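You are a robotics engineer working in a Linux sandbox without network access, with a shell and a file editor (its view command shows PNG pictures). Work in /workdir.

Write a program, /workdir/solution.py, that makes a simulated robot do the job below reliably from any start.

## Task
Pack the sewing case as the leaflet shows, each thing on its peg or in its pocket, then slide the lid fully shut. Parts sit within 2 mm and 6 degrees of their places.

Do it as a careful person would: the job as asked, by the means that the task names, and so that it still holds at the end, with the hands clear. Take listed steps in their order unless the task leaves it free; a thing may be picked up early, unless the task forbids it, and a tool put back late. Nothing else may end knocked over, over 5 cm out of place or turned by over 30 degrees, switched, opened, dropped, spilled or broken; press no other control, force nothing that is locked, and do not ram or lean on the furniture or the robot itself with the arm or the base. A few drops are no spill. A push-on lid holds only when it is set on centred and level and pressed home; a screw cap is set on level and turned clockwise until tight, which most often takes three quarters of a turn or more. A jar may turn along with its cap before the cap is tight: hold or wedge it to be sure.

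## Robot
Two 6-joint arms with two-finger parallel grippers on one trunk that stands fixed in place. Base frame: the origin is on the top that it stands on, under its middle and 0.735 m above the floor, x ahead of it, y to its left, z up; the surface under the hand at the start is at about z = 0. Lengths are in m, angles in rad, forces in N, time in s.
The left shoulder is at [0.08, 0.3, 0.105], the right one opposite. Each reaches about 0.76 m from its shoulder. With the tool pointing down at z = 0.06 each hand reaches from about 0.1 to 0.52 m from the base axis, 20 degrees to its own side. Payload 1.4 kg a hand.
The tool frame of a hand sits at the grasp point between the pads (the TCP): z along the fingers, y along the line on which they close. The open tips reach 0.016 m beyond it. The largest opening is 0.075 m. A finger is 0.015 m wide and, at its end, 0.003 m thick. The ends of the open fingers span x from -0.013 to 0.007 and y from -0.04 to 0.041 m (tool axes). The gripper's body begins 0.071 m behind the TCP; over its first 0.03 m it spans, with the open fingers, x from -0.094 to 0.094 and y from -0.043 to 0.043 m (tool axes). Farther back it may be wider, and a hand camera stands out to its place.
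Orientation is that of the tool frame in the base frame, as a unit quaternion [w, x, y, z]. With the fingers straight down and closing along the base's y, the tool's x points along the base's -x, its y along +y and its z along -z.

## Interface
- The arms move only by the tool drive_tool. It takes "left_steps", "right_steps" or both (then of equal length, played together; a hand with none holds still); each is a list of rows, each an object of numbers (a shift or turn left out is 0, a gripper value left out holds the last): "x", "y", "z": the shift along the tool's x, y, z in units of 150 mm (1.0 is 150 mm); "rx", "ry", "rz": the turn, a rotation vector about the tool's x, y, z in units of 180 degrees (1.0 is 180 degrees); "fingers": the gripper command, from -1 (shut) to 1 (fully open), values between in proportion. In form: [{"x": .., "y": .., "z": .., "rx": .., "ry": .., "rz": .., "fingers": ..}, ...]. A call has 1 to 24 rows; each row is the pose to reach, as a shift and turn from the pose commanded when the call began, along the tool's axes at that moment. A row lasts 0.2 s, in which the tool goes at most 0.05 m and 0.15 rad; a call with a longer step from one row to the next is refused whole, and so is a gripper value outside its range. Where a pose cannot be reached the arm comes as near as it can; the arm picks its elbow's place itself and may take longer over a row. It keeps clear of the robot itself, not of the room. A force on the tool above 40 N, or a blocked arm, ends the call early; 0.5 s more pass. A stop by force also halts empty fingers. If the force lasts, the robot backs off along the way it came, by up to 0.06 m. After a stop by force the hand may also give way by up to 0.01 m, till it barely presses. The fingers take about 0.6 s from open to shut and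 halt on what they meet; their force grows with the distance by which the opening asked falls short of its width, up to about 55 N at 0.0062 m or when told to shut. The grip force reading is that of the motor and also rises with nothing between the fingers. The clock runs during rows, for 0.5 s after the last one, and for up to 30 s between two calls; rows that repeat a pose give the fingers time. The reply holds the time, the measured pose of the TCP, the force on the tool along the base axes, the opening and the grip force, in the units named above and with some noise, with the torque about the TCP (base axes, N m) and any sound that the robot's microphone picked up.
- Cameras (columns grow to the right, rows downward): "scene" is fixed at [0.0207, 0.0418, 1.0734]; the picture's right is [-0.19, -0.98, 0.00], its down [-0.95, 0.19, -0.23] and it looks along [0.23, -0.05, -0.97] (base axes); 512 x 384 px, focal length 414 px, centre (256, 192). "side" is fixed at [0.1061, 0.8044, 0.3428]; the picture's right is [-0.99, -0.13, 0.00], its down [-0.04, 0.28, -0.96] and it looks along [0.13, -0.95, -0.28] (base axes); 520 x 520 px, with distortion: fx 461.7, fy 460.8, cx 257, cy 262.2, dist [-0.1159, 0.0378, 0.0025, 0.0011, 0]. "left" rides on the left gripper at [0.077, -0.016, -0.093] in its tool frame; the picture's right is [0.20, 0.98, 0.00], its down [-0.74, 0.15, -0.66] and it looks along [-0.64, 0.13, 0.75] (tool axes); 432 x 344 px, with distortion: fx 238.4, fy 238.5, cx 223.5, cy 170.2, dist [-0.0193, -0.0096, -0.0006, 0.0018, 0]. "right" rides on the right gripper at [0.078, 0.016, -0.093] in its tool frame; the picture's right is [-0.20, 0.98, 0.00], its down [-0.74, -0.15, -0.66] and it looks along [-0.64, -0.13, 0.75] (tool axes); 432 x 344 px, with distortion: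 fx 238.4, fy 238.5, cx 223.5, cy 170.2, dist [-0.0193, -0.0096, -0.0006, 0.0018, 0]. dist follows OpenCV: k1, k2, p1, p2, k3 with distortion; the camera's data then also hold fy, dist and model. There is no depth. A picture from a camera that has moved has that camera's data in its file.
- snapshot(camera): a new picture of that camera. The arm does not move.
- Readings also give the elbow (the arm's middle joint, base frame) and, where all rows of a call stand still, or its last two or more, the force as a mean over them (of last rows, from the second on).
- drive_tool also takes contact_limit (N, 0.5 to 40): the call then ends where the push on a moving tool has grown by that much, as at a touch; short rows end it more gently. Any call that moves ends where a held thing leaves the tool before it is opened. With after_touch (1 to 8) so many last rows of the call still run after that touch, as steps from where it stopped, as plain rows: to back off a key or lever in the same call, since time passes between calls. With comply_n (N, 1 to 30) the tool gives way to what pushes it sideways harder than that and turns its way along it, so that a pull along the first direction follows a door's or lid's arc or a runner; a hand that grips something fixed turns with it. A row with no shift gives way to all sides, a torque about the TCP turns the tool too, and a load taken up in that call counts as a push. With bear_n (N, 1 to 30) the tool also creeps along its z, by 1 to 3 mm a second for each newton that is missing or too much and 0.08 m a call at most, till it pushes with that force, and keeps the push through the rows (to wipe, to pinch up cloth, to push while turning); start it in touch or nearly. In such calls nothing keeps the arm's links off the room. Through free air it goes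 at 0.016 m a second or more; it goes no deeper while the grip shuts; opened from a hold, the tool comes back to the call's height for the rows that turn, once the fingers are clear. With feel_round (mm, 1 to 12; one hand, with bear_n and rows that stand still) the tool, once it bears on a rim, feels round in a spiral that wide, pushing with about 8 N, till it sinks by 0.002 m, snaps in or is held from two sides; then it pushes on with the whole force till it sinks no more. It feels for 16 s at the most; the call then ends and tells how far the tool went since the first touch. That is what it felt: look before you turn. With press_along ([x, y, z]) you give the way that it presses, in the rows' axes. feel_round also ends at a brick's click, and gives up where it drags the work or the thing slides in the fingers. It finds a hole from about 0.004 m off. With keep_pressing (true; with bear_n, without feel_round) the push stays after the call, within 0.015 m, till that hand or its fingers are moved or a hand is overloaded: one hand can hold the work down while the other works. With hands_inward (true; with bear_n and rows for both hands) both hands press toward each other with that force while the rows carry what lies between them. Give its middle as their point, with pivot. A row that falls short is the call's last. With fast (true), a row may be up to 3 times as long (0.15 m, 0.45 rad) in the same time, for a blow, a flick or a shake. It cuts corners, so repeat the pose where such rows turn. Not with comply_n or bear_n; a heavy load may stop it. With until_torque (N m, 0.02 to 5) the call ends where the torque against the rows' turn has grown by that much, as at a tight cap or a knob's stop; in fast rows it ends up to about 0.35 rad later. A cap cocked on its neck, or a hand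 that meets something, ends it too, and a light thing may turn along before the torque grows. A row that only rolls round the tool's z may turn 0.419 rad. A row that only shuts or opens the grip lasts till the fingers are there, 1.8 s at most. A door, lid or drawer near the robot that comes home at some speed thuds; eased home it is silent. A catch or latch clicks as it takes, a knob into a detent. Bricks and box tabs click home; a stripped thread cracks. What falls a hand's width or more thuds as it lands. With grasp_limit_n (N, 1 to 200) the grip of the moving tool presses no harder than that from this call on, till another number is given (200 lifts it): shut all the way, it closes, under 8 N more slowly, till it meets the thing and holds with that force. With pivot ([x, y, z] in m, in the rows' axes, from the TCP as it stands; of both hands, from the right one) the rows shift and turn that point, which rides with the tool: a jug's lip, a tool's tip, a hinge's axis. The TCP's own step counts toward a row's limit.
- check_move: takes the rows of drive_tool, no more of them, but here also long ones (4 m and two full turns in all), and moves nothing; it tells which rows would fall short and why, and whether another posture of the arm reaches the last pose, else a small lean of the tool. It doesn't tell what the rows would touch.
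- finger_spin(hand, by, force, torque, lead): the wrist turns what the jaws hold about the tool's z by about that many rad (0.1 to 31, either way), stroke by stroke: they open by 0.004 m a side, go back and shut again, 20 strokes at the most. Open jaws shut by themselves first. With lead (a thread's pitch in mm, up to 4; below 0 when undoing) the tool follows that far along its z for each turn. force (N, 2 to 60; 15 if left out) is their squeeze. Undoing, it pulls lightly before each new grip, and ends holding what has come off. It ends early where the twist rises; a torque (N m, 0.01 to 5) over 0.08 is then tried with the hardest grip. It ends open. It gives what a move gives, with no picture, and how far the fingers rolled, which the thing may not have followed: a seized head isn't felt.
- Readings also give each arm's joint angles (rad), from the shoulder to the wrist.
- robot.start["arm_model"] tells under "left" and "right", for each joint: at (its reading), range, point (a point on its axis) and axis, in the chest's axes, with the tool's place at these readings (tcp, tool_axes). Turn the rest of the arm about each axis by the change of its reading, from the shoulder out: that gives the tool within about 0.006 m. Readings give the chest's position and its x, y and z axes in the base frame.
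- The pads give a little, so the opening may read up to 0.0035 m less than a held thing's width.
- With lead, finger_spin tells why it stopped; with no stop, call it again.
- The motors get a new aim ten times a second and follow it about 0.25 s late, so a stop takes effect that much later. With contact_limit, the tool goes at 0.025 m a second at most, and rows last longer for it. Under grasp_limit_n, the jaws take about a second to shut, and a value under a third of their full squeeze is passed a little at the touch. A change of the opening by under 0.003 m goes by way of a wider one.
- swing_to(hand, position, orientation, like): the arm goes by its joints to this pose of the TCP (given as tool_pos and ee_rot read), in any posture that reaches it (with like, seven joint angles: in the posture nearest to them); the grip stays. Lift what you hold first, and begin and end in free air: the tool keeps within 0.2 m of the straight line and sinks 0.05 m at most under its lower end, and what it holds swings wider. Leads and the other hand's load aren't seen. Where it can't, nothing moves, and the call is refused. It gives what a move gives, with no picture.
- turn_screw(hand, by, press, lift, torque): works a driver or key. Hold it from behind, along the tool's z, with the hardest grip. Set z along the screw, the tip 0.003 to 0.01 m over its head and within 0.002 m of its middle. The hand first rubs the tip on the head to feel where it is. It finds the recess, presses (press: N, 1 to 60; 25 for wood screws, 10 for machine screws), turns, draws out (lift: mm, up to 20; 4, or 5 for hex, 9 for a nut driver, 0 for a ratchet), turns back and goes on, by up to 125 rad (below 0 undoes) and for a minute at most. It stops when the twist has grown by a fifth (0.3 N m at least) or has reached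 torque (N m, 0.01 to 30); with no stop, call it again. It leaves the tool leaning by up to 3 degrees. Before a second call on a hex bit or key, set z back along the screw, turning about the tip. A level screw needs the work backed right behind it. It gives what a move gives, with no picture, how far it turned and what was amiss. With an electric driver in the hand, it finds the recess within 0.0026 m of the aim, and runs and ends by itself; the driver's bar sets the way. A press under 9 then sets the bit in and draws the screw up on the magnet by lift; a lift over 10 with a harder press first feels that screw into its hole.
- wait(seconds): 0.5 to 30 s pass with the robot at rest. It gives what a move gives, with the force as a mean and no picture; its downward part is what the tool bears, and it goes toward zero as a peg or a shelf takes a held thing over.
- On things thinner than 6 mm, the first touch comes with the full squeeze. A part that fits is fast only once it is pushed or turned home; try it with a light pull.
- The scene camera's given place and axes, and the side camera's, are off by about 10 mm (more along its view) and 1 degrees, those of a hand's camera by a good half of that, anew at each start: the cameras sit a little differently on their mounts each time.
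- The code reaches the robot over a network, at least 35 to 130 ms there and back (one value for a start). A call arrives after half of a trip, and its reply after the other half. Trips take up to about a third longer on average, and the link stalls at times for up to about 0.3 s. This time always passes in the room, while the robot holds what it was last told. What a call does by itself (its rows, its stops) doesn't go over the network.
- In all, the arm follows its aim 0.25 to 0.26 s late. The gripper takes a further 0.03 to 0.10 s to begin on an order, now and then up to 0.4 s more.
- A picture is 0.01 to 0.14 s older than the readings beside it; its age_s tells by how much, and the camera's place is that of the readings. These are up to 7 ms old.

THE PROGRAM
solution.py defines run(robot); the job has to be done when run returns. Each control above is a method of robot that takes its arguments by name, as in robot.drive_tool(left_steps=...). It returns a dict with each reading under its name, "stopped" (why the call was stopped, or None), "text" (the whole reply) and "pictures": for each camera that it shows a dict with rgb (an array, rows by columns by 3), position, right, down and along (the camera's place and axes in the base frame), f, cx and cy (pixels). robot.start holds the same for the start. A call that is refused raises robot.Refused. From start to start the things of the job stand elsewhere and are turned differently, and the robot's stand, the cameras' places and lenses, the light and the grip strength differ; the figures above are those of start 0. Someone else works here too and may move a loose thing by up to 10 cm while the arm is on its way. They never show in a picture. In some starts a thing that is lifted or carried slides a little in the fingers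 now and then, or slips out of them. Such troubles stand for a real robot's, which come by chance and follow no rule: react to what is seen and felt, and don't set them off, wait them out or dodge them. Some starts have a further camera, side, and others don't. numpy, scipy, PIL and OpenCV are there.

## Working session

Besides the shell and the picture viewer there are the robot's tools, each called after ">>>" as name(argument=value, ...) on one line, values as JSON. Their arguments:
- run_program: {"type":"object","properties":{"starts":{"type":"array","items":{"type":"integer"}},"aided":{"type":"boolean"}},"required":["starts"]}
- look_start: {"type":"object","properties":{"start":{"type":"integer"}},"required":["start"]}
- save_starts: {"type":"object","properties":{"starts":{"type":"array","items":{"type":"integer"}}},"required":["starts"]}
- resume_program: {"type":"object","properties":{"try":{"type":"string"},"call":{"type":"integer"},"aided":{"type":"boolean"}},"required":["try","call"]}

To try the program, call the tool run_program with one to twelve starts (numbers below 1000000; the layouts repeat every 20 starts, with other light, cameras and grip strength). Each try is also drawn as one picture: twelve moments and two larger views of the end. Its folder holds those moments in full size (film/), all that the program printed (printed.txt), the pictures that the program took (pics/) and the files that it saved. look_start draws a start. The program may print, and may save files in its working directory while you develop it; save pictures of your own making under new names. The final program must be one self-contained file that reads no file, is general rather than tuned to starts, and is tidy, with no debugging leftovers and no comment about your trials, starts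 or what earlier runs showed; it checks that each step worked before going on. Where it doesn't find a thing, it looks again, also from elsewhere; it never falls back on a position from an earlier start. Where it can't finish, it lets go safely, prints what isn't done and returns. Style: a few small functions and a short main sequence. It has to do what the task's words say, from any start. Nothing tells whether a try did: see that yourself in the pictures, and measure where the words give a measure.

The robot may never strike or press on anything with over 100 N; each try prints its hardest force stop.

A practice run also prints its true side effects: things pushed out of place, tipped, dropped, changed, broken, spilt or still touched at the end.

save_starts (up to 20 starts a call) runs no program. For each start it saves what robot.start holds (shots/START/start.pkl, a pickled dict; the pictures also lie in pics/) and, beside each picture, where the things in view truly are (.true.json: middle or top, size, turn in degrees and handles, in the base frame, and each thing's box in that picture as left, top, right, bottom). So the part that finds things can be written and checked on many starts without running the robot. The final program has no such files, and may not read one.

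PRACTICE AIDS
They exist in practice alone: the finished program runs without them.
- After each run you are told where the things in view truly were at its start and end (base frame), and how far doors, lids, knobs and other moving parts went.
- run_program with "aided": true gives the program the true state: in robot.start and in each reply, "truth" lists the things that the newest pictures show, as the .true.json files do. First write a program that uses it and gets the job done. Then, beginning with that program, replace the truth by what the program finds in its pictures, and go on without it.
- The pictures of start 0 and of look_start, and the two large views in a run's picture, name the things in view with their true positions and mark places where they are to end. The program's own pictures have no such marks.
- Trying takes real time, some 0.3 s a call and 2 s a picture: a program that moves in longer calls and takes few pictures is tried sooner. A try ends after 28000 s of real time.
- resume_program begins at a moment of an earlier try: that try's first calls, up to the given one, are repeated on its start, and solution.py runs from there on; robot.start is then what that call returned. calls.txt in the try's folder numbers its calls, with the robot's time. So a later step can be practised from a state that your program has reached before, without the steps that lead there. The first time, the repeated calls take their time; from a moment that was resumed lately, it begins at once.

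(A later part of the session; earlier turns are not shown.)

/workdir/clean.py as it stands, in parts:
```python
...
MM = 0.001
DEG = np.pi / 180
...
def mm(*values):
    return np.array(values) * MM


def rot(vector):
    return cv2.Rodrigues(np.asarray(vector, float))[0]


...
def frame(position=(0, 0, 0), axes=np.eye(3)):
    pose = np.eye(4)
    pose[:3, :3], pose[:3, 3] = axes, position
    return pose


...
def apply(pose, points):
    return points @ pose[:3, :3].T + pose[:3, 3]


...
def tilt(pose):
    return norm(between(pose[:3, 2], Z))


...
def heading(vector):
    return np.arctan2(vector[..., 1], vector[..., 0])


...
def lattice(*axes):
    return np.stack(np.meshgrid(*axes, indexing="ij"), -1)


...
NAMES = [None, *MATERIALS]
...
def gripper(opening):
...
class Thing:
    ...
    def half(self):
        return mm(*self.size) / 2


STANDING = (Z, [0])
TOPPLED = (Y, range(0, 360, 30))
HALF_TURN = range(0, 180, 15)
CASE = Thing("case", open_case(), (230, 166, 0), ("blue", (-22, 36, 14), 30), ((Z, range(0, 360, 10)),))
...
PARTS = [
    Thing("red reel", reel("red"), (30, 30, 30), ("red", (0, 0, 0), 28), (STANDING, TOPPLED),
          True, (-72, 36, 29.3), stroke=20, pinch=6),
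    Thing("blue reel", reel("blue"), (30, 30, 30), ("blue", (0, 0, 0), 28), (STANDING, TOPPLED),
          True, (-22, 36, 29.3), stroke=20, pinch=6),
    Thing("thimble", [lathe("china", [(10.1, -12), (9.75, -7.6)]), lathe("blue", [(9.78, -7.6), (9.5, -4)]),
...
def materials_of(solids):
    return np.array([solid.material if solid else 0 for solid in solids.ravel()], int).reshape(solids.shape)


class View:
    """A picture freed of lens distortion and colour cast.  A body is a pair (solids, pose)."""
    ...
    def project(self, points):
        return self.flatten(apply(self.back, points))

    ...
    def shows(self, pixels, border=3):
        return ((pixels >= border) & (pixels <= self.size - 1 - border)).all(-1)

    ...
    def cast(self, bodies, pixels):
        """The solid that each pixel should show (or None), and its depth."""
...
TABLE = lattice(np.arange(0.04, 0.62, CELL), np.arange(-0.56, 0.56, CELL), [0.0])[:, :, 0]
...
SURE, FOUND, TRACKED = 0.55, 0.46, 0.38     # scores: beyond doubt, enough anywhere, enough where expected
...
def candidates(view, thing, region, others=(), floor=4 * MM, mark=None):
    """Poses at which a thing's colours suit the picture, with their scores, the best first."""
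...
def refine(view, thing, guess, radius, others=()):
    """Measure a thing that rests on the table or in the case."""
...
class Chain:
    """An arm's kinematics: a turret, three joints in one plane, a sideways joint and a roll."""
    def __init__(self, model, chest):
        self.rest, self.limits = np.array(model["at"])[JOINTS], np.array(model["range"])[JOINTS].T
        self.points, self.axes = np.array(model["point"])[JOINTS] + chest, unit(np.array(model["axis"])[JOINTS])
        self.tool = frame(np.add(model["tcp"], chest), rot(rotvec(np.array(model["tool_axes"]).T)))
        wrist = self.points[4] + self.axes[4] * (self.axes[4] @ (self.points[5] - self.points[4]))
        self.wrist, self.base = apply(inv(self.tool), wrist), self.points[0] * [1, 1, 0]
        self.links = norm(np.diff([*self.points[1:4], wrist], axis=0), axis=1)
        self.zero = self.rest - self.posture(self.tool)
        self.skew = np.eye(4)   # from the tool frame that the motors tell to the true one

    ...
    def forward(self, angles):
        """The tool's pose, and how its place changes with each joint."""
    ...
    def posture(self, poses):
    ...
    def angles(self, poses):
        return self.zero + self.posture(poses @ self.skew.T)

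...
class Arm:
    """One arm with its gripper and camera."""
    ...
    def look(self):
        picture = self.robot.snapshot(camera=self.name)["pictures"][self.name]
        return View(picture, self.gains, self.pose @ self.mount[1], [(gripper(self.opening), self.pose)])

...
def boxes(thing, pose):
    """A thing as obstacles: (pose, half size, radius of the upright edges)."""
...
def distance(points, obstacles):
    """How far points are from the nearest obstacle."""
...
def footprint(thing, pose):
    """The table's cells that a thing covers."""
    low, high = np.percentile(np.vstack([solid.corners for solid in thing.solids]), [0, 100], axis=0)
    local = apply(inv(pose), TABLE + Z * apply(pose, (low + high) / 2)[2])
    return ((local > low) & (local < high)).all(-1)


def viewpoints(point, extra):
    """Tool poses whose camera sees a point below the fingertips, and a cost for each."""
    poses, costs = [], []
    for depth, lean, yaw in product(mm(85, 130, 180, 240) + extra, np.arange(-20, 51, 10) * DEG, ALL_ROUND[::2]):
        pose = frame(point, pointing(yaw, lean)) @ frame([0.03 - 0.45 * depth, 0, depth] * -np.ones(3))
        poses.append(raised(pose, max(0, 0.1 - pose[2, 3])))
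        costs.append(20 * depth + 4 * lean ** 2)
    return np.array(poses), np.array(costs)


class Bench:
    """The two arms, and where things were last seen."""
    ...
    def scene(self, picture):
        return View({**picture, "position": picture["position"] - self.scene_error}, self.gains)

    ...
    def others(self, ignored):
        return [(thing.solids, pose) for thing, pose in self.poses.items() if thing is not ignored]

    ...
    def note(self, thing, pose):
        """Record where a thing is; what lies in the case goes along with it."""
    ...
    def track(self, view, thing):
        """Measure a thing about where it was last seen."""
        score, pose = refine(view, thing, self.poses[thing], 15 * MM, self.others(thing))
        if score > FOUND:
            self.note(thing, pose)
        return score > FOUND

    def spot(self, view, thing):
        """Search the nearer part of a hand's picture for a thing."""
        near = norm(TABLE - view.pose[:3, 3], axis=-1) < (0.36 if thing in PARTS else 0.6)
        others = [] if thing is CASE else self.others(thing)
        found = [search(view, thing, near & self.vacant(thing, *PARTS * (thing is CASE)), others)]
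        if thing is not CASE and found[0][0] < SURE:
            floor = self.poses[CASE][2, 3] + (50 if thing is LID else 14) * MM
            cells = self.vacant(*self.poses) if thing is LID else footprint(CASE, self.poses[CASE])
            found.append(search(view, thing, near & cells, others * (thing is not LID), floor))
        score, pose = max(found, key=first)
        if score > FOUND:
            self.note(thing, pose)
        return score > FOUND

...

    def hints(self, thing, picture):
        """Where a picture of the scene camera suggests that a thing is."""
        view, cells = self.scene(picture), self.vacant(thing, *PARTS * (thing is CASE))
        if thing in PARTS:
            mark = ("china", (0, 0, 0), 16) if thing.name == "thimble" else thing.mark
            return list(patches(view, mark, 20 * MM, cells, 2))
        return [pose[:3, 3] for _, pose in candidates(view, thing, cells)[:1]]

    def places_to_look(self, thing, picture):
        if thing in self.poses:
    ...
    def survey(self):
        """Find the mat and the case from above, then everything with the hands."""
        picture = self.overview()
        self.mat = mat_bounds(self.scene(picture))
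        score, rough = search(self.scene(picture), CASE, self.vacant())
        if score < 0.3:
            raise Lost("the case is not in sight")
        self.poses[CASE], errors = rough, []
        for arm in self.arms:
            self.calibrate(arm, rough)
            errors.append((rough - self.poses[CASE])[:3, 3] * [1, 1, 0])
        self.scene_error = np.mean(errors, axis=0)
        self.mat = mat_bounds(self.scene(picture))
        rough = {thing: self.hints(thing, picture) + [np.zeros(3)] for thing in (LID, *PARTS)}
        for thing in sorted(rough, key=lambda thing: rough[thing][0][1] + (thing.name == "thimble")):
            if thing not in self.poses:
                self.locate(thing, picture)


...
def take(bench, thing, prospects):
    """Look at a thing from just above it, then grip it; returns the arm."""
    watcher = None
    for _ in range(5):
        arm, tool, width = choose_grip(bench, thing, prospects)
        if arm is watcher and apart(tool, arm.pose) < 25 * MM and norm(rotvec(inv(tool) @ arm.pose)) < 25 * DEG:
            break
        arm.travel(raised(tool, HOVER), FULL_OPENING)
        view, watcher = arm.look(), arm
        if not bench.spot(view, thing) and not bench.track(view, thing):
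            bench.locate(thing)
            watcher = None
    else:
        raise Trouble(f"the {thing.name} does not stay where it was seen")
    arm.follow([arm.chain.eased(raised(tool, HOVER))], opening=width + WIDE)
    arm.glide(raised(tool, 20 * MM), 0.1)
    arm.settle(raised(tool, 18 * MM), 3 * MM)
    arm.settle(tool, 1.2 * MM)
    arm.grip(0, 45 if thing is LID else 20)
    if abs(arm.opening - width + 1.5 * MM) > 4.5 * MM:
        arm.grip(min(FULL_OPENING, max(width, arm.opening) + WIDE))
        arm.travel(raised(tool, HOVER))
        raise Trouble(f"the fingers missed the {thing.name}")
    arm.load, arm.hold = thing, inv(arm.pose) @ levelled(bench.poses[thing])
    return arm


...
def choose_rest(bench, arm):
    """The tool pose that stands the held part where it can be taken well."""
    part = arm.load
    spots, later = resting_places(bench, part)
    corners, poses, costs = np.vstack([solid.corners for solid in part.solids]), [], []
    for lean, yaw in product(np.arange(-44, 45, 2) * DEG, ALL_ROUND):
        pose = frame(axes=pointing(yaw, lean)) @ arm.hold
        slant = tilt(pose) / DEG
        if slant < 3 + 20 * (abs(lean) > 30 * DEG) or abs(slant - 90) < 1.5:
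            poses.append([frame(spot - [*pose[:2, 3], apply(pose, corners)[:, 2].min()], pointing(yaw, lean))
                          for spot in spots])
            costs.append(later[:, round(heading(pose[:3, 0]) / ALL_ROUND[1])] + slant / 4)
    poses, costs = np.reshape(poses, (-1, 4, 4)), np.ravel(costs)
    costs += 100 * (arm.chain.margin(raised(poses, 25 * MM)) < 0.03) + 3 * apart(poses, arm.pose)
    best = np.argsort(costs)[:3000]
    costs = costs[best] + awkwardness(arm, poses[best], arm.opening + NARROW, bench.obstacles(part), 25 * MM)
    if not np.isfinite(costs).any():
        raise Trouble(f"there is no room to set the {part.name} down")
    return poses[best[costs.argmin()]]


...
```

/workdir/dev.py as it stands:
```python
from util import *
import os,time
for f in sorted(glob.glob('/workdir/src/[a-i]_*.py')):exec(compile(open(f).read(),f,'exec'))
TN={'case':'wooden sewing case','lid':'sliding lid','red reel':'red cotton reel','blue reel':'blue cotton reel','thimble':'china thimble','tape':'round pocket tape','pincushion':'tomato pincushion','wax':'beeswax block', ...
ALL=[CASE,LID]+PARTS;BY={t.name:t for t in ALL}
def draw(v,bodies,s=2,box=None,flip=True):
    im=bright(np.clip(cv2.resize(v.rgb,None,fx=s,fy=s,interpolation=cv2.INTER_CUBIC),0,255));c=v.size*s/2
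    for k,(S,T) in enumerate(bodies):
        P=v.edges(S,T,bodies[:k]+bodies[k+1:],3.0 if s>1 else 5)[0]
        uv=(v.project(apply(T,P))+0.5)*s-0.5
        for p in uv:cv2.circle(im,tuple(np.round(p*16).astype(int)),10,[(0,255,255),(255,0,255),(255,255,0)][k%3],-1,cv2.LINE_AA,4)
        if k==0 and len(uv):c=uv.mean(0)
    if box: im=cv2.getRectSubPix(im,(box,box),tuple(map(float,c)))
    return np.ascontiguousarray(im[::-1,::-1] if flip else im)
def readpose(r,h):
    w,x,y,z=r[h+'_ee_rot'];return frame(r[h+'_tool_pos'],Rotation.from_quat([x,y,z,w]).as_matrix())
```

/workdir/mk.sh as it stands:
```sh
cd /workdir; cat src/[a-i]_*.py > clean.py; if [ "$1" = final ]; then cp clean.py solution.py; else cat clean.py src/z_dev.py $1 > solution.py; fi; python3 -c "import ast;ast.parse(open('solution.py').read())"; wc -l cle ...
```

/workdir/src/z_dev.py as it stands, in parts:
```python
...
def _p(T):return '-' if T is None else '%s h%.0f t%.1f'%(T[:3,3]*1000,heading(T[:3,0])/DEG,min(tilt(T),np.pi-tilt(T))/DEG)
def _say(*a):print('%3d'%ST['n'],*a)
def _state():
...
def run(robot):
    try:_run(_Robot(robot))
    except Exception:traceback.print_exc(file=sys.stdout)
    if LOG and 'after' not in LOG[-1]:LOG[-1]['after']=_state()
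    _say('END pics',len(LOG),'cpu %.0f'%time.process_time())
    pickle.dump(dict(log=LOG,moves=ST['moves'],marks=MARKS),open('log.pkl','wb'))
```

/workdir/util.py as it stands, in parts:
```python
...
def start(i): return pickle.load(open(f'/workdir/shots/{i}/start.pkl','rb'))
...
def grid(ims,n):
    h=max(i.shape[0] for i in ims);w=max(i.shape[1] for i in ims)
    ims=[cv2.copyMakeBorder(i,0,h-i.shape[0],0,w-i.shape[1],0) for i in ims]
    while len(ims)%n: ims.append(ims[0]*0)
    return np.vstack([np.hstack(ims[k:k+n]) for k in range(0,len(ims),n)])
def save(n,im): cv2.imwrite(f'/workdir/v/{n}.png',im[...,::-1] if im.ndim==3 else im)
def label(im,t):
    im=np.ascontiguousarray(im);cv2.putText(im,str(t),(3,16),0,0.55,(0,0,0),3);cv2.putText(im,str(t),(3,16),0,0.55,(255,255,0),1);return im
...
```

>>> run_program(starts=[0], aided=true)

```text
start 0: the program ran to its end; ended at 206 s after 90 calls; force stops 0; side effects: none; picture: runs/010_start0/film.png
truly, at the start (base frame, m): wooden sewing case middle [0.385, -0.033, 0.035], turned -90.0 degrees; red cotton reel middle [0.38, 0.231, 0.021], turned 157.0 degrees; blue cotton reel middle [0.502, -0.174, 0.021], turned 155.0 degrees; china thimble middle [0.407, 0.167, 0.018], turned 82.0 degrees; tomato pincushion middle [0.185, 0.162, 0.021], turned 155.0 degrees; round pocket tape middle [0.177, -0.328, 0.014], turned 10.0 degrees; beeswax block middle [0.391, 0.307, 0.017], turned -52.0 degrees; green needle case middle [0.25, -0.023, 0.014], turned 177.0 degrees; sliding lid middle [0.328, -0.399, 0.019], turned 91.0 degrees; sewing case project board middle [0.355, -0.063, 0.003], turned -90.0 degrees; sewing case leaflet middle [0.643, -0.121, 0.133], turned -90.0 degrees
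truly, at the end (base frame, m): wooden sewing case middle [0.385, -0.033, 0.035], turned -90.0 degrees; red cotton reel middle [0.38, 0.231, 0.021], turned 157.0 degrees; blue cotton reel middle [0.502, -0.174, 0.021], turned 155.0 degrees; china thimble middle [0.407, 0.167, 0.018], turned 82.0 degrees; tomato pincushion middle [0.185, 0.162, 0.021], turned 155.0 degrees; round pocket tape middle [0.177, -0.328, 0.014], turned 10.0 degrees; beeswax block middle [0.391, 0.307, 0.017], turned -52.0 degrees; green needle case middle [0.25, -0.023, 0.014], turned 177.0 degrees; sliding lid middle [0.328, -0.399, 0.019], turned 91.0 degrees; sewing case project board middle [0.355, -0.063, 0.003], turned -90.0 degrees; sewing case leaflet middle [0.643, -0.121, 0.133], turned -90.0 degrees
 h-90 t0.0
 14 locate lid
 17 pic 3 right
 17   spot lid True 0.80 [ 327.2 -393.8   15.3] h90 t1.7
 17 locate needle case
 20 pic 4 right
 20   spot tape True 0.65 [ 176.4 -319.8   12.2] h-3 t7.0
 20   spot thimble False 0.34 -
 23 pic 5 right
 26 pic 6 right
 26   spot needle case False 0.35 -
 26   spot pincushion False 0.32 -
 26   spot thimble False 0.31 -
 26   spot blue reel True 0.48 [ 509.8 -186.5   18.6] h3 t1.3
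 26   spot red reel False 0.40 -
 31 pic 7 left
 31   spot wax True 0.54 [388.8 309.3  16.1] h128 t8.0
 31   spot pincushion True 0.52 [365.7 244.2  30.3] h141 t87.3
 31   spot red reel True 0.54 [377.8 231.4  18.7] h-59 t85.0
 35 pic 8 left
 39 pic 9 left
 39   spot thimble False 0.46 -
 42 pic 10 left
 42   spot thimble True 0.70 [407.2 166.8  16.2] h-1 t1.6
 46 pic 11 left
 50 pic 12 left
 54 pic 13 left
 58 pic 14 left
 58   spot needle case True 0.55 [250.5 -26.7  14.1] h88 t4.2
 58 scene error [  2.4 -25.5   0. ] mat [ 198. -426.  524.  278.]
 58 ===== red reel cpu 19
Trying again: no hand can take the red reel
 58 locate case
 62 pic 15 left
 62   spot case True 0.59 [384.3 -33.6   7.8] h-90 t0.1
Trying again: no hand can take the red reel
 62 locate case
 66 pic 16 left
 66   spot case True 0.58 [384.4 -33.4   7.3] h-90 t0.2
Trying again: no hand can take the red reel
 66 locate case
 70 pic 17 left
 70   spot case True 0.56 [384.5 -33.6   7.3] h-90 t0.1
Trying again: no hand can take the red reel
 70 locate case
 74 pic 18 left
 74   spot case True 0.54 [384.1 -33.7   7.3] h-90 t0.1
Trying again: no hand can take the red reel
 74 locate case
 78 pic 19 left
 78   spot case True 0.56 [384.6 -33.4   7.1] h-90 t0.2
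Trying again: no hand can take the red reel
 78 locate case
 82 pic 20 left
 82   spot case True 0.58 [384.3 -33.5   7.6] h-90 t0.1
Trying again: no hand can take the red reel
 82 locate case
 86 pic 21 left
 86   spot case True 0.55 [384.2 -34.    7.4] h-90 t0.0
Trying again: no hand can take the red reel
 86 locate case
 90 pic 22 left
 90   spot case True 0.57 [384.5 -33.5   7. ] h-90 t0.1
Traceback (most recent call last):
  File "solution.py", line 1313, in run
    try:_run(_Robot(robot))
        ~~~~^^^^^^^^^^^^^^^
  File "solution.py", line 1248, in run
    pack(bench, part)
    ~~~~^^^^^^^^^^^^^
  File "solution.py", line 1283, in g
    r=f(*a,**k)
  File "solution.py", line 1241, in pack
    raise Lost(f"the {part.name} could not be packed")
<run_path>.Lost: the red reel could not be packed
 90 END pics 23 cpu 28
```

```bash
cd /workdir && cat >> dev.py <<'E'
def load(r):
    d=sorted(glob.glob(f'/workdir/runs/*{r}'))[-1];return pickle.load(open(d+'/log.pkl','rb'))
def view_of(l,k='after'):
    a=l[k]['arms'][l['cam']];return View(l['pic'],a['gains'],a['pose']@a['mount'][1],[(gripper(a['opening']),a['pose'])])
def bench_of(st):
    s=start(0);b=Bench.__new__(Bench);b.arms=[];b.poses={BY[n]:p.copy() for n,p in st['poses'].items()};b.mat=st['mat'];b.scene_error=st['err'];b.clear_for=lambda a=None:0;b.packed=[BY[n] for n in st.get('packed',[])]
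    for h,x in st['arms'].items():
        a=Arm.__new__(Arm);a.name=h;a.chain=Chain(s['arm_model'][h],s['chest position']);a.chain.skew=x['skew'];T=a.order=x['pose']@x['skew'].T
        a.reply={h+'_tool_pos':T[:3,3],h+'_ee_rot':np.roll(Rotation.from_matrix(T[:3,:3]).as_quat(),1),h+'_grip_width':x['opening']}
        a.can_follow=lambda c:True;a.load=BY.get(x['load']);a.hold=x['hold'];a.mount=x['mount'];a.gains=x['gains'];b.arms.append(a)
    b.busy=[a for a in b.arms if a.name in st['busy']];return b
E
cat > show.py <<'E'
# show.py run scale cols idx...
from dev import *
L=load(sys.argv[1])['log'];s=float(sys.argv[2]);ims=[]
for i in [j for a in sys.argv[4:] for j in (range(int(a.split('-')[0]),int(a.split('-')[-1])+1))]:
    l=L[i]
    if l['cam']=='scene':im=cv2.resize(l['pic']['rgb'],(864,688))
    else:im=draw(view_of(l),[(BY[n].solids,p) for n,p in l['after']['poses'].items()],2)
    ims.append(label(cv2.resize(im,None,fx=s/2,fy=s/2,interpolation=cv2.INTER_AREA),i))
save('a',grid(ims,int(sys.argv[3])))
E
python3 show.py start0 1 4 1-8; head -20 runs/010_start0/printed.txt; wc -l src/*
```

```text
  5 pic 0 scene
  9 pic 1 left
  9   spot case True 0.63 [385.5 -35.8   9.2] h-89 t1.0
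  9 skew left [0.1 0.9 0.6] mount 0.57 [384.  -33.8   8.2] h-90 t0.0
 14 pic 2 right
 14   spot case True 0.53 [380.  -50.5  -4.3] h-87 t4.7
 14 skew right [ 0.4 -4.7  2.4] mount 0.59 [392.1 -46.4   2.6] h-90 t0.0
 14 locate lid
 17 pic 3 right
 17   spot lid True 0.80 [ 327.2 -393.8   15.3] h90 t1.7
 17 locate needle case
 20 pic 4 right
 20   spot tape True 0.65 [ 176.4 -319.8   12.2] h-3 t7.0
 20   spot thimble False 0.34 -
 23 pic 5 right
 26 pic 6 right
 26   spot needle case False 0.35 -
 26   spot pincushion False 0.32 -
 26   spot thimble False 0.31 -
 26   spot blue reel True 0.48 [ 509.8 -186.5   18.6] h3 t1.3
   97 src/a_geo.py
  141 src/b_models.py
  200 src/c_fit.py
  111 src/d_find.py
  189 src/e_arm.py
   86 src/f_plan.py
  175 src/g_bench.py
  250 src/h_job.py
   67 src/k0.py
   68 src/z_dev.py
 1384 total
```

View /workdir/v/a.png

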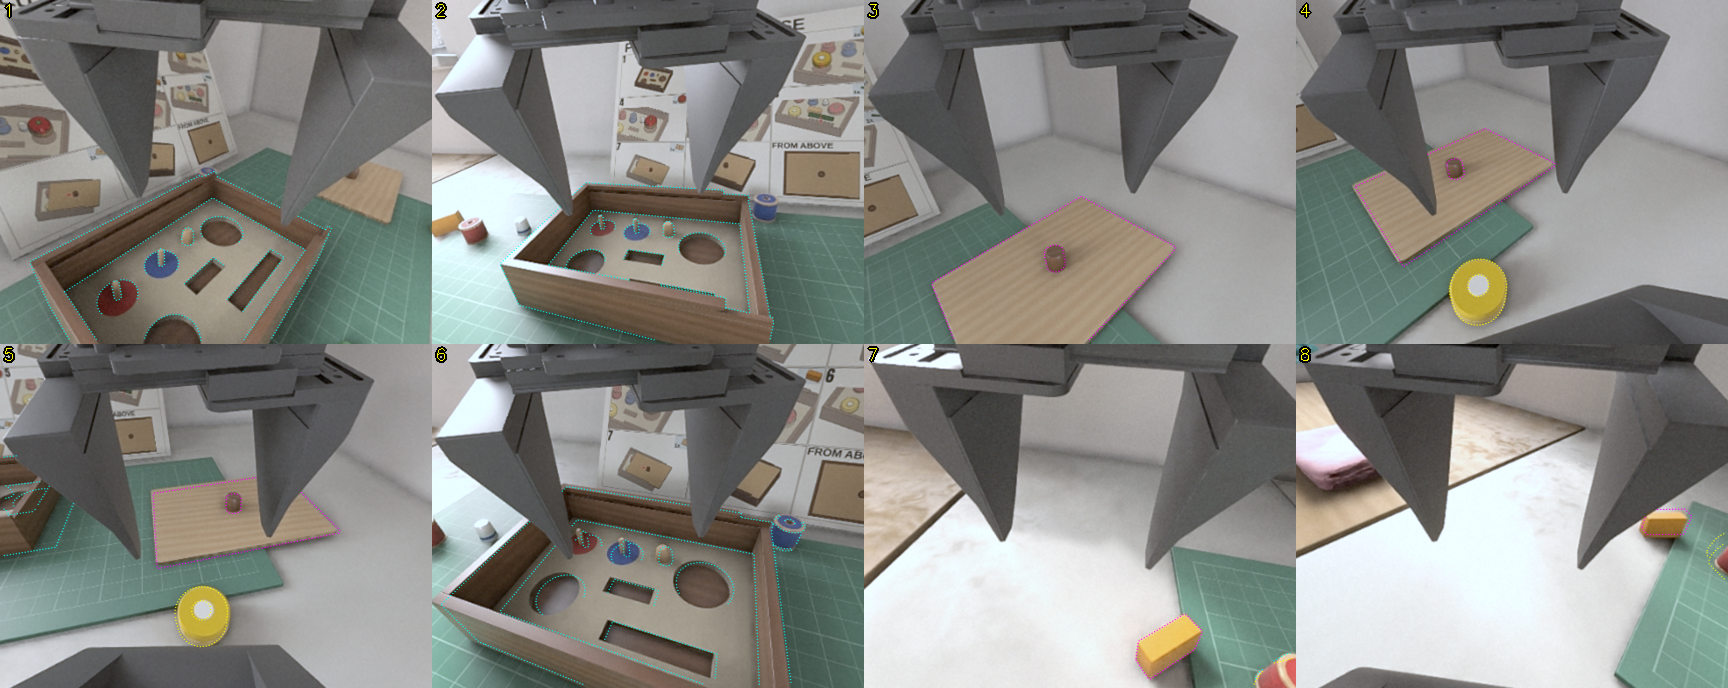

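```bash
cd /workdir && cat > ed.py <<'E'
def sub(f,*pairs):
    import glob
    p=glob.glob(f'/workdir/src/{f}*.py')[0];s=open(p).read()
    for a,b in zip(pairs[::2],pairs[1::2]):
        assert s.count(a)==1,(s.count(a),a);s=s.replace(a,b)
    open(p,'w').write(s)
def redef(f,name,text):
    "replace a def (top level or method) by text"
    import glob,ast
    p=glob.glob(f'/workdir/src/{f}*.py')[0];s=open(p).read();L=s.split('\n')
    n=[x for x in ast.walk(ast.parse(s)) if isinstance(x,ast.FunctionDef) and x.name==name];assert len(n)==1,name
    L[n[0].lineno-1:n[0].end_lineno]=text.strip('\n').split('\n');open(p,'w').write('\n'.join(L))
E
python3 - <<'E'
from ed import *
sub('b_','''        return mm(*self.size) / 2
''','''        return mm(*self.size) / 2

    @property
    def corners(self):
        return np.vstack([solid.corners for solid in self.solids])
''')
redef('d_','search','''
def visible_share(view, thing, pose, others):
    points = lattice(*np.linspace(thing.corners.min(0), thing.corners.max(0), 7)[1:-1].T).reshape(-1, 3)
    pixels = view.project(apply(pose, points))
    seen, depth = view.cast([(thing.solids, pose), *others], pixels)
    own = np.array([solid in thing.solids for solid in seen]) | (depth > apply(view.back @ pose, points)[:, 2])
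    return np.mean(own & view.shows(pixels))


def search(view, thing, region, others=(), floor=4 * MM):
    """The best pose for a thing anywhere in a region of the table, with its score."""
    poses = [pose for score, pose in candidates(view, thing, region, others, floor) if score > 0.15]
    poses = [pose for pose in poses if tilt(pose) < DEG][:3] + [pose for pose in poses if tilt(pose) > DEG][:3]
    found = [refine(view, thing, pose, 0.06 * thing.size[0] * MM, others) for pose in poses]
    least = 0.8 if thing in PARTS else 0.35
    return max([pair for pair in found if visible_share(view, thing, pair[1], others) > least],
               key=first, default=(0.0, None))
''')
sub('g_',"np.percentile(np.vstack([solid.corners for solid in thing.solids]), [0, 100], axis=0)","thing.corners.min(0), thing.corners.max(0)",
"@ frame([0.03 - 0.45 * depth, 0, depth] * -np.ones(3))","@ frame([0.52 * depth - 0.03, 0, -depth])")
redef('g_','hints','''
    def hints(self, thing, picture):
        """Where a picture of the scene camera suggests that a thing is."""
        mark, places = ("china", (0, 0, 6), 16) if thing.name == "thimble" else thing.mark, []
        for _, pose in candidates(self.scene(picture), thing, self.vacant(thing), mark=mark):
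            if all(norm(pose[:3, 3] - place) > 0.06 for place in places):
                places.append(np.r_[pose[:2, 3], 20 * MM])
        return places[:2]
''')
redef('g_','vacant','''
    def vacant(self, wanted):
        """The cells in front of the leaflet on which no other thing is known to lie."""
        cells = TABLE[..., 0] < self.mat[1][0] + 0.03
        for thing, pose in self.poses.items():
            if wanted not in (thing, CASE):
                cells &= ~footprint(thing, pose)
        return cells
''')
sub('g_',"self.vacant(thing, *PARTS * (thing is CASE))","self.vacant(thing)","self.vacant(*self.poses)","self.vacant(CASE)","self.vacant())","self.vacant(CASE))",
"""        if score > FOUND:
            self.note(thing, pose)
        return score > FOUND

    def spot""","""        seen = score > FOUND and visible_share(view, thing, pose, []) > (0.5 if thing in PARTS else 0.12)
        if seen:
            self.note(thing, pose)
        return seen

    def spot""")
sub('h_',"np.vstack([solid.corners for solid in part.solids]), [], []","part.corners, [], []",
"""        view, watcher = arm.look(), arm
""","""        view, watcher = arm.look(), arm
        for other, pose in bench.poses.items():
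            if other is not thing and distance(tool[:3, 3], boxes(other, pose)) < 0.07:
                bench.track(view, other)
""")
sub('z_',"def _say(*a):print('%3d'%ST['n'],*a)","OUT=open('trace.txt','w');_print=print\ndef _say(*a):_print('%3d'%ST['n'],*a,file=OUT,flush=True)\ndef print(*a):_say('!!!',*a);_print(ST['n'],*a)",
"traceback.print_exc(file=sys.stdout)","print(traceback.format_exc()[-700:])")
E
sh mk.sh
```

```text
1266 clean.py
```

>>> run_program(starts=[0], aided=true)

```text
start 0: the program ran to its end; ended at 515 s after 192 calls; force stops 0; side effects: sc red is still touched; picture: runs/011_start0/film.png
truly, at the start (base frame, m): wooden sewing case middle [0.385, -0.033, 0.035], turned -90.0 degrees; red cotton reel middle [0.38, 0.231, 0.021], turned 157.0 degrees; blue cotton reel middle [0.502, -0.174, 0.021], turned 155.0 degrees; china thimble middle [0.407, 0.167, 0.018], turned 82.0 degrees; tomato pincushion middle [0.185, 0.162, 0.021], turned 155.0 degrees; round pocket tape middle [0.177, -0.328, 0.014], turned 10.0 degrees; beeswax block middle [0.391, 0.307, 0.017], turned -52.0 degrees; green needle case middle [0.25, -0.023, 0.014], turned 177.0 degrees; sliding lid middle [0.328, -0.399, 0.019], turned 91.0 degrees; sewing case project board middle [0.355, -0.063, 0.003], turned -90.0 degrees; sewing case leaflet middle [0.643, -0.121, 0.133], turned -90.0 degrees
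truly, at the end (base frame, m): wooden sewing case middle [0.385, -0.033, 0.035], turned -90.0 degrees; red cotton reel middle [0.381, 0.276, 0.11], turned 84.0 degrees; blue cotton reel middle [0.502, -0.174, 0.021], turned 155.0 degrees; china thimble middle [0.431, 0.129, 0.018], turned 134.0 degrees; tomato pincushion middle [0.185, 0.162, 0.021], turned 155.0 degrees; round pocket tape middle [0.177, -0.328, 0.014], turned 10.0 degrees; beeswax block middle [0.421, 0.326, 0.008], turned -54.0 degrees; green needle case middle [0.25, -0.023, 0.014], turned 174.0 degrees; sliding lid middle [0.328, -0.399, 0.019], turned 91.0 degrees; sewing case project board middle [0.355, -0.063, 0.003], turned -90.0 degrees
97 Trying again: the fingers missed the red reel
141 Trying again: the fingers missed the red reel
190 Trying again: the left arm stopped: out of reach
192 "solution.py", line 1237, in recover
    set_aside(bench, arm)
    ~~~~~~~~~^^^^^^^^^^^^
  File "solution.py", line 1170, in set_aside
    arm.travel(raised(tool, 20 * MM))
    ~~~~~~~~~~^^^^^^^^^^^^^^^^^^^^^^^
  File "solution.py", line 726, in travel
    self.follow(self.route(goal), opening=opening)
    ~~~~~~~~~~~^^^^^^^^^^^^^^^^^^^^^^^^^^^^^^^^^^^
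  File "solution.py", line 1302, in g
    r=f(*a,**k)
  File "solution.py", line 710, in follow
    self.play(poses[1:] + poses[-1:], opening)
    ~~~~~~~~~^^^^^^^^^^^^^^^^^^^^^^^^^^^^^^^^^
  File "solution.py", line 700, in play
    raise Trouble(f"the {self.name} arm stopped: {reason}")
<run_path>.Trouble: the left arm stopped: out of reach
```

```bash
cd /workdir; cat runs/011_start0/trace.txt | head -190
```

```text
  5 pic 0 scene
  9 pic 1 left
  9   spot case True 0.60 [385.7 -35.3   9.3] h-89 t0.9
  9 skew left [0.1 0.9 0.7] mount 0.57 [384.2 -33.6   8.2] h-90 t0.0
 14 pic 2 right
 14   spot case True 0.54 [380.9 -49.8  -6.5] h-87 t4.3
 14 skew right [ 0.5 -4.3  2.7] mount 0.59 [392.4 -47.1   0.8] h-90 t0.0
 14 locate lid
 17 pic 3 right
 17   spot lid True 0.84 [ 325.4 -392.9   18.2] h90 t1.5
 17 locate tape
 20 pic 4 right
 20   spot tape True 0.54 [ 173.3 -322.1   12.9] h-1 t5.2
 20   spot thimble False 0.43 -
 20 locate blue reel
 23 pic 5 right
 23   spot thimble False 0.46 -
 23   spot blue reel True 0.48 [ 502.  -181.    16.3] h2 t1.9
 23 locate needle case
 26 pic 6 right
 26   spot needle case False 0.30 -
 26   spot pincushion True 0.46 [190.5 163.6  21.8] h-4 t8.2
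 26   spot thimble False 0.31 -
 26   spot red reel False 0.31 -
 30 pic 7 right
 33 pic 8 right
 33   spot thimble False 0.34 -
 33   spot red reel False 0.40 -
 38 pic 9 left
 38   spot wax True 0.63 [388.8 310.2  16.1] h128 t7.7
 38   spot thimble False 0.39 -
 38   spot red reel False 0.75 -
 43 pic 10 left
 43   spot thimble False 0.44 -
 47 pic 11 left
 47   spot thimble False 0.38 -
 47   spot red reel False 0.53 -
 50 pic 12 left
 50   spot thimble True 0.69 [406.9 166.8  16.3] h-2 t1.1
 50   spot red reel True 0.65 [379.7 231.4  19.8] h0 t1.5
 54 pic 13 left
 58 pic 14 left
 62 pic 15 left
 66 pic 16 left
 66   spot needle case True 0.59 [249.6 -25.8  15.1] h89 t5.0
 66 scene error [  2.2 -25.2   0. ] mat [ 198. -426.  524.  278.]
 66 ===== red reel cpu 30
 67  grip left [378.2 231.8  34.7] h165 t10.0
 70 pic 17 left
 70   track wax True 0.59 [390.  308.8  17.1] h127 t10.1
 70   track thimble True 0.71 [406.6 167.9  16.4] h0 t0.3
 70   spot red reel True 0.64 [379.5 232.2  19.9] h1 t1.2
 71  grip left [378.  232.6  34.8] h165 t10.0
 93    settle 10 [ 0.6 -2.7 -9.6]
 97 !!! Trying again: the fingers missed the red reel
 97 locate case
101 pic 18 left
101   spot case True 0.59 [384.3 -33.8   7.7] h-90 t0.1
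102  grip left [378.  232.6  34.8] h165 t10.0
105 pic 19 left
105   track wax True 0.58 [413.4 315.4  15.7] h132 t9.1
105   track thimble False 0.33 [406.6 167.9  16.4] h0 t0.3
105   spot red reel True 0.67 [375.  175.9  19.6] h1 t0.7
106  grip left [373.5 176.3  34.5] h165 t10.0
109 pic 20 left
109   track thimble True 0.67 [408.7 167.1  16.4] h0 t1.5
109   spot red reel True 0.63 [375.5 176.   20.4] h5 t0.8
110  grip left [373.9 176.4  35.3] h165 t10.0
137    settle 12 [  1.7 -21.   -4.9]
141 !!! Trying again: the fingers missed the red reel
141 locate case
145 pic 21 left
145   spot case True 0.59 [384.7 -33.7   7. ] h-90 t0.2
146  grip left [373.9 176.4  35.3] h165 t10.0
149 pic 22 left
149   track thimble True 0.76 [408.3 166.5  16.3] h1 t1.1
149   spot red reel True 0.66 [375.9 110.4  20. ] h-2 t0.6
150  grip left [376.3 111.9  34.9] h-105 t10.0
154 pic 23 left
154   track case False 0.52 [384.7 -33.7   7. ] h-90 t0.2
154   track thimble False 0.45 [408.3 166.5  16.3] h1 t1.1
154   spot red reel True 0.56 [377.4 109.7  19.5] h-5 t2.5
155  grip left [377.8 111.2  34.3] h-105 t10.0
187    settle 14 [ 7.7 -1.  -9.5]
188  took red reel w 28.8 [-1.5  6.7  5.1] axis [15.6  3.1]
190 !!! Trying again: the left arm stopped: out of reach
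190  rest [360.1 427.1  23.6] h-75 t32.0
192 !!! "solution.py", line 1237, in recover
    set_aside(bench, arm)
    ~~~~~~~~~^^^^^^^^^^^^
  File "solution.py", line 1170, in set_aside
    arm.travel(raised(tool, 20 * MM))
    ~~~~~~~~~~^^^^^^^^^^^^^^^^^^^^^^^
  File "solution.py", line 726, in travel
    self.follow(self.route(goal), opening=opening)
    ~~~~~~~~~~~^^^^^^^^^^^^^^^^^^^^^^^^^^^^^^^^^^^
  File "solution.py", line 1302, in g
    r=f(*a,**k)
  File "solution.py", line 710, in follow
    self.play(poses[1:] + poses[-1:], opening)
    ~~~~~~~~~^^^^^^^^^^^^^^^^^^^^^^^^^^^^^^^^^
  File "solution.py", line 700, in play
    raise Trouble(f"the {self.name} arm stopped: {reason}")
<run_path>.Trouble: the left arm stopped: out of reach

192 END pics 24 cpu 39
```

```bash
cd /workdir && cat > t.py <<'E'
from dev import *
D=load('start0');np.set_printoptions(precision=1)
for n,f,k,x in D['moves']:
    if 68<=n<=86 or n>=189:
        r=k.get('left_steps');print(n,f,x['time_s'],r and len(r),r and np.array([r[-1][c] for c in 'xyz'])*150,r and np.array([r[-1]['r'+c] for c in 'xyz'])*180,np.array(x['left_tool_pos'])*1000,x['left_joint angles'])
print([x['text'][:600] for n,f,k,x in D['moves'] if n==189])
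E
python3 t.py; python3 show.py start0 0.8 5 4-13
```

```text
68 drive_tool 154.7 24 [238.8 365.1   3.4] [ -6.2  -7.4 -81.7] [358.8 413.3 114.1] [-0.374, 0.211, 0.0, 1.62, 1.164, 1.552, 0.016]
69 drive_tool 157.3 10 [  56.  -173.9   18.2] [ 5.5 -1.5 36.4] [378.2 231.3  94. ] [0.209, 0.192, 0.0, 1.723, 1.028, 1.555, -0.031]
72 drive_tool 159.1 2 [ 0.4  0.7 -0.2] [-0. -0.  0.] [377.9 231.2  93.3] [0.209, 0.192, 0.0, 1.726, 1.026, 1.555, -0.033]
73 drive_tool 160.9 6 [ 36.4 120.1  33.7] [ -3.7   0.3 -28.7] [379.5 359.9  53.1] [-0.197, 0.23, 0.0, 1.841, 0.885, 1.56, 0.051]
74 drive_tool 164.8 17 [-1.3  1.6 -1.3] [-0.2 -0.  -0.3] [378.3 357.   50.9] [-0.19, 0.23, 0.0, 1.848, 0.883, 1.562, 0.063]
75 drive_tool 168.8 17 [-0.1  0.9  0. ] [-0.3 -0.   0. ] [377.9 358.6  51.8] [-0.194, 0.229, 0.0, 1.848, 0.885, 1.564, 0.058]
76 drive_tool 172.8 17 [-0.   0.4  0. ] [-0.1 -0.   0. ] [376.3 358.4  51.3] [-0.194, 0.222, 0.0, 1.859, 0.878, 1.564, 0.059]
77 drive_tool 174.3 5 [  32.4 -129.    -8.2] [ 6.5 -2.1 28.9] [380.  227.6  52.9] [0.211, 0.216, 0.0, 1.859, 0.853, 1.539, -0.031]
78 drive_tool 175.9 5 [ 36.8 135.2  -8.6] [ -9.3   1.5 -27.8] [379.2 364.7  53.4] [-0.19, 0.215, 0.0, 1.857, 0.866, 1.604, 0.049]
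79 drive_tool 177.6 6 [  34.1 -142.2   -3. ] [11.1  0.5 27.1] [377.5 223.8  44.8] [0.204, 0.234, 0.0, 1.871, 0.84, 1.504, -0.019]
80 drive_tool 179.4 6 [ 30.7 145.9 -27.2] [-13.5  -2.3 -26.1] [380.4 369.8  51.4] [-0.185, 0.204, 0.0, 1.88, 0.831, 1.635, 0.037]
81 drive_tool 181.1 6 [  38.2 -151.9   -6.8] [15.5  1.4 25.1] [378.9 219.6  41.2] [0.197, 0.232, 0.0, 1.888, 0.806, 1.471, -0.014]
82 drive_tool 182.9 6 [ 34.2 152.8 -32.3] [-17.3  -0.9 -24.3] [379.1 371.4  47.6] [-0.173, 0.204, 0.0, 1.897, 0.812, 1.672, 0.033]
83 drive_tool 184.6 6 [  35.4 -157.1  -12.6] [19.3  1.2 23.4] [376.5 217.5  42.1] [0.185, 0.213, 0.0, 1.913, 0.789, 1.433, -0.007]
84 drive_tool 186.6 7 [ 30.4 139.2 -20.9] [-11.8   0.5 -26.4] [376.1 356.3  33.2] [-0.19, 0.239, 0.0, 1.911, 0.808, 1.559, 0.059]
85 drive_tool 190.5 17 [-0.   0.4  0. ] [-0.1 -0.   0. ] [379.1 357.7  33.8] [-0.194, 0.25, 0.0, 1.895, 0.813, 1.56, 0.061]
86 drive_tool 194.5 17 [ 0.  -0.1 -0. ] [ 0.  0. -0.] [379.7 357.7  33.3] [-0.192, 0.253, 0.0, 1.894, 0.812, 1.56, 0.063]
189 drive_tool 509.1 24 [-338.3  117.6 -173.8] [-20.6 -11.2 106.5] [380.1 216.6 111.4] [0.091, 0.52, 0.0, 1.29, 1.524, 1.417, 0.724]
190 swing_to 510.4 None None None [384.5 371.5 106.9] [-0.068, 0.529, 0.0, 1.286, 1.515, 1.698, -0.698]
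191 drive_tool 513.8 24 [ -72.2 -164.8  -17.2] [-13.7   4.7  21. ] [380.5 317.8 113.3] [0.007, 0.513, 0.0, 1.269, 1.524, 1.63, -0.236]
192 swing_to 514.8 None None None [383.7 275.4 112.7] [0.007, 0.511, 0.0, 1.269, 1.51, 1.503, 0.25]
['time_s: 509.1\nleft_tool_pos: [0.3801, 0.2166, 0.1114]\nleft_ee_rot: [-0.118, -0.316, 0.941, -0.032]\nleft_ft_force: [-1.2, -0.2, 0.4]\nleft_wrist_torque: [-0.03, -0.04, 0.05]\nleft_grip_width: 0.0288\nleft_grasp_force: 16.3\nleft_joint angles: [0.091, 0.52, 0.0, 1.29, 1.524, 1.417, 0.724]\nleft_elbow: [0.2109, 0.286, 0.3339]\nleft hand out of reach, approached as far as the arm can: row 9 (row 9: joint 4 at its end (1 is at the shoulder); short by 0.024 m and 0.14 rad)\nright_tool_pos: [0.1669, -0.4062, 0.1189]\nright_ee_rot: [0.087, 0.359, 0.928, -0.036]\nright_ft_force: [0.6, -0.9, -0.3]\nright_wrist_to']
```

View /workdir/v/a.png

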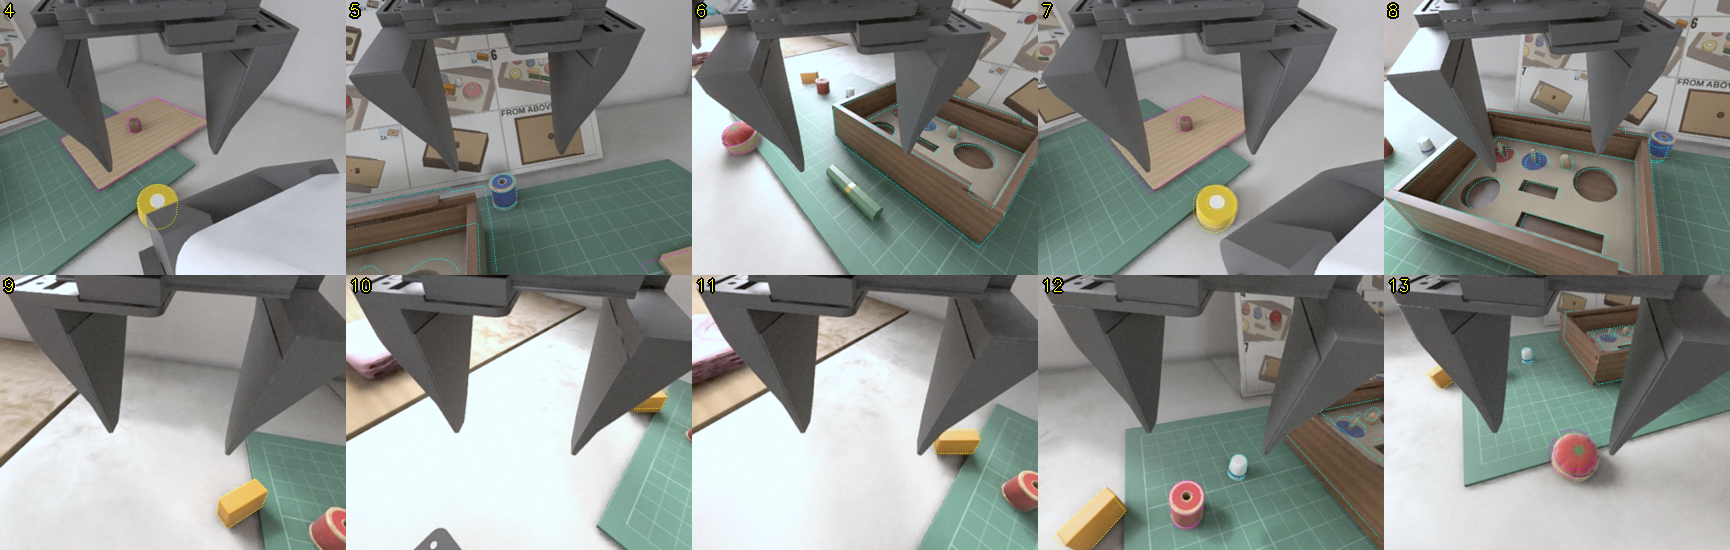

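```bash
cd /workdir && python3 - <<'E'
from ed import *
sub('e_',"        self.zero = self.rest - self.posture(self.tool)\n","""        self.signs = np.sign((self.axes * [Z, Y, Y, Y, self.tool[:3, 0], self.tool[:3, 2]]).sum(1))
        self.zero = self.rest - self.signs * self.posture(self.tool)
""","self.zero + self.posture(","self.zero + self.signs * self.posture(")
E
cat > t.py <<'E'
from dev import *
for i in range(40):
  for h in('left','right'):
    s=start(i);ch=Chain(s['arm_model'][h],s['chest position'])
    q=ch.rest+np.random.uniform(-.5,.5,6)*[2,1,1,1,1,3];e=abs(ch.angles(ch.forward(q)[0])-q).max()
    if e>.0012:print(i,h,e)
print(start(0)['arm_model']['left']['range'])
L=load('start0')['log'];t=BY['needle case'];ims=[]
for i in (6,16):
    v=view_of(L[i]);T=frame([.252,-.030,.014],rot(Z*87*DEG))
    print([(round(s,2),(p[:3,3]*1000).round(),round(heading(p[:3,0])/DEG)) for s,p in candidates(v,t,TABLE[...,0]<.5)[:3]])
    s,T=refine(v,t,T,.015);print(s,T[:3,3]);ims.append(draw(v,[(t.solids,T)],4,400))
    G=lattice(np.arange(432.),np.arange(344.)).reshape(-1,2);m=materials_of(v.cast([(t.solids,T)],G)[0]);c=v.code.transpose(1,0,2).reshape(-1,3)
    near=norm(G-v.project(T[:3,3]),axis=1)<40
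    for k in ('green','gold',None):print(k,*[np.percentile(c[(m==NAMES.index(k))&near][:,j],[10,30,50,70,90]).round(2) for j in range(3)])
for i in (4,5,10):
    v=view_of(L[i]);b=bench_of(L[i]['before']);t=BY['thimble'];s,T=search(v,t,b.vacant(t)&(norm(TABLE-v.pose[:3,3],axis=-1)<.36),b.others(t))
    if s:ims.append(label(draw(v,[(t.solids,T)],4,400),'%.2f'%s))
save('a',grid(ims,5))
E
python3 t.py
```

```text
[[-2.58309, 3.01942], [-1.53589, 2.05949], [0.0, 0.0], [0.03491, 3.05433], [-1.53589, 1.53589], [0.03491, 3.10669], [-2.05949, 2.05949]]
[(np.float64(0.48), array([256., -34.,  12.]), 90), (np.float64(0.45), array([256., -34.,  12.]), 100), (np.float64(0.35), array([252., -34.,  12.]), 110)]
0.36277138572862283 [ 0.257 -0.035  0.016]
green [4.19 4.55 4.62 4.85 5.26] [-0.42 -0.33 -0.29 -0.22 -0.12] [-0.29 -0.24 -0.22 -0.15 -0.01]
gold [3.95 4.81 4.87 5.39 5.55] [-0.14 -0.12 -0.08  0.06  0.17] [-0.75 -0.58 -0.37 -0.02  0.09]
None [3.82 4.19 4.55 4.83 5.  ] [-0.33 -0.28 -0.26 -0.24 -0.19] [-0.17 -0.11 -0.06 -0.05 -0.03]
[(np.float64(0.72), array([252., -28.,  12.]), 90), (np.float64(0.66), array([252., -28.,  12.]), 80), (np.float64(0.65), array([254., -28.,  12.]), 100)]
0.5832782092824212 [ 0.249 -0.025  0.016]
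green [3.78 4.24 4.29 4.34 4.48] [-0.46 -0.37 -0.35 -0.32 -0.29] [-0.37 -0.31 -0.28 -0.26 -0.24]
gold [3.71 4.18 4.26 4.52 4.61] [-0.1   0.03  0.12  0.17  0.21] [-0.89 -0.74 -0.68 -0.59 -0.51]
None [3.5  3.78 4.03 4.39 4.63] [-0.4  -0.38 -0.36 -0.33 -0.27] [-0.26 -0.17 -0.15 -0.14 -0.12]
```

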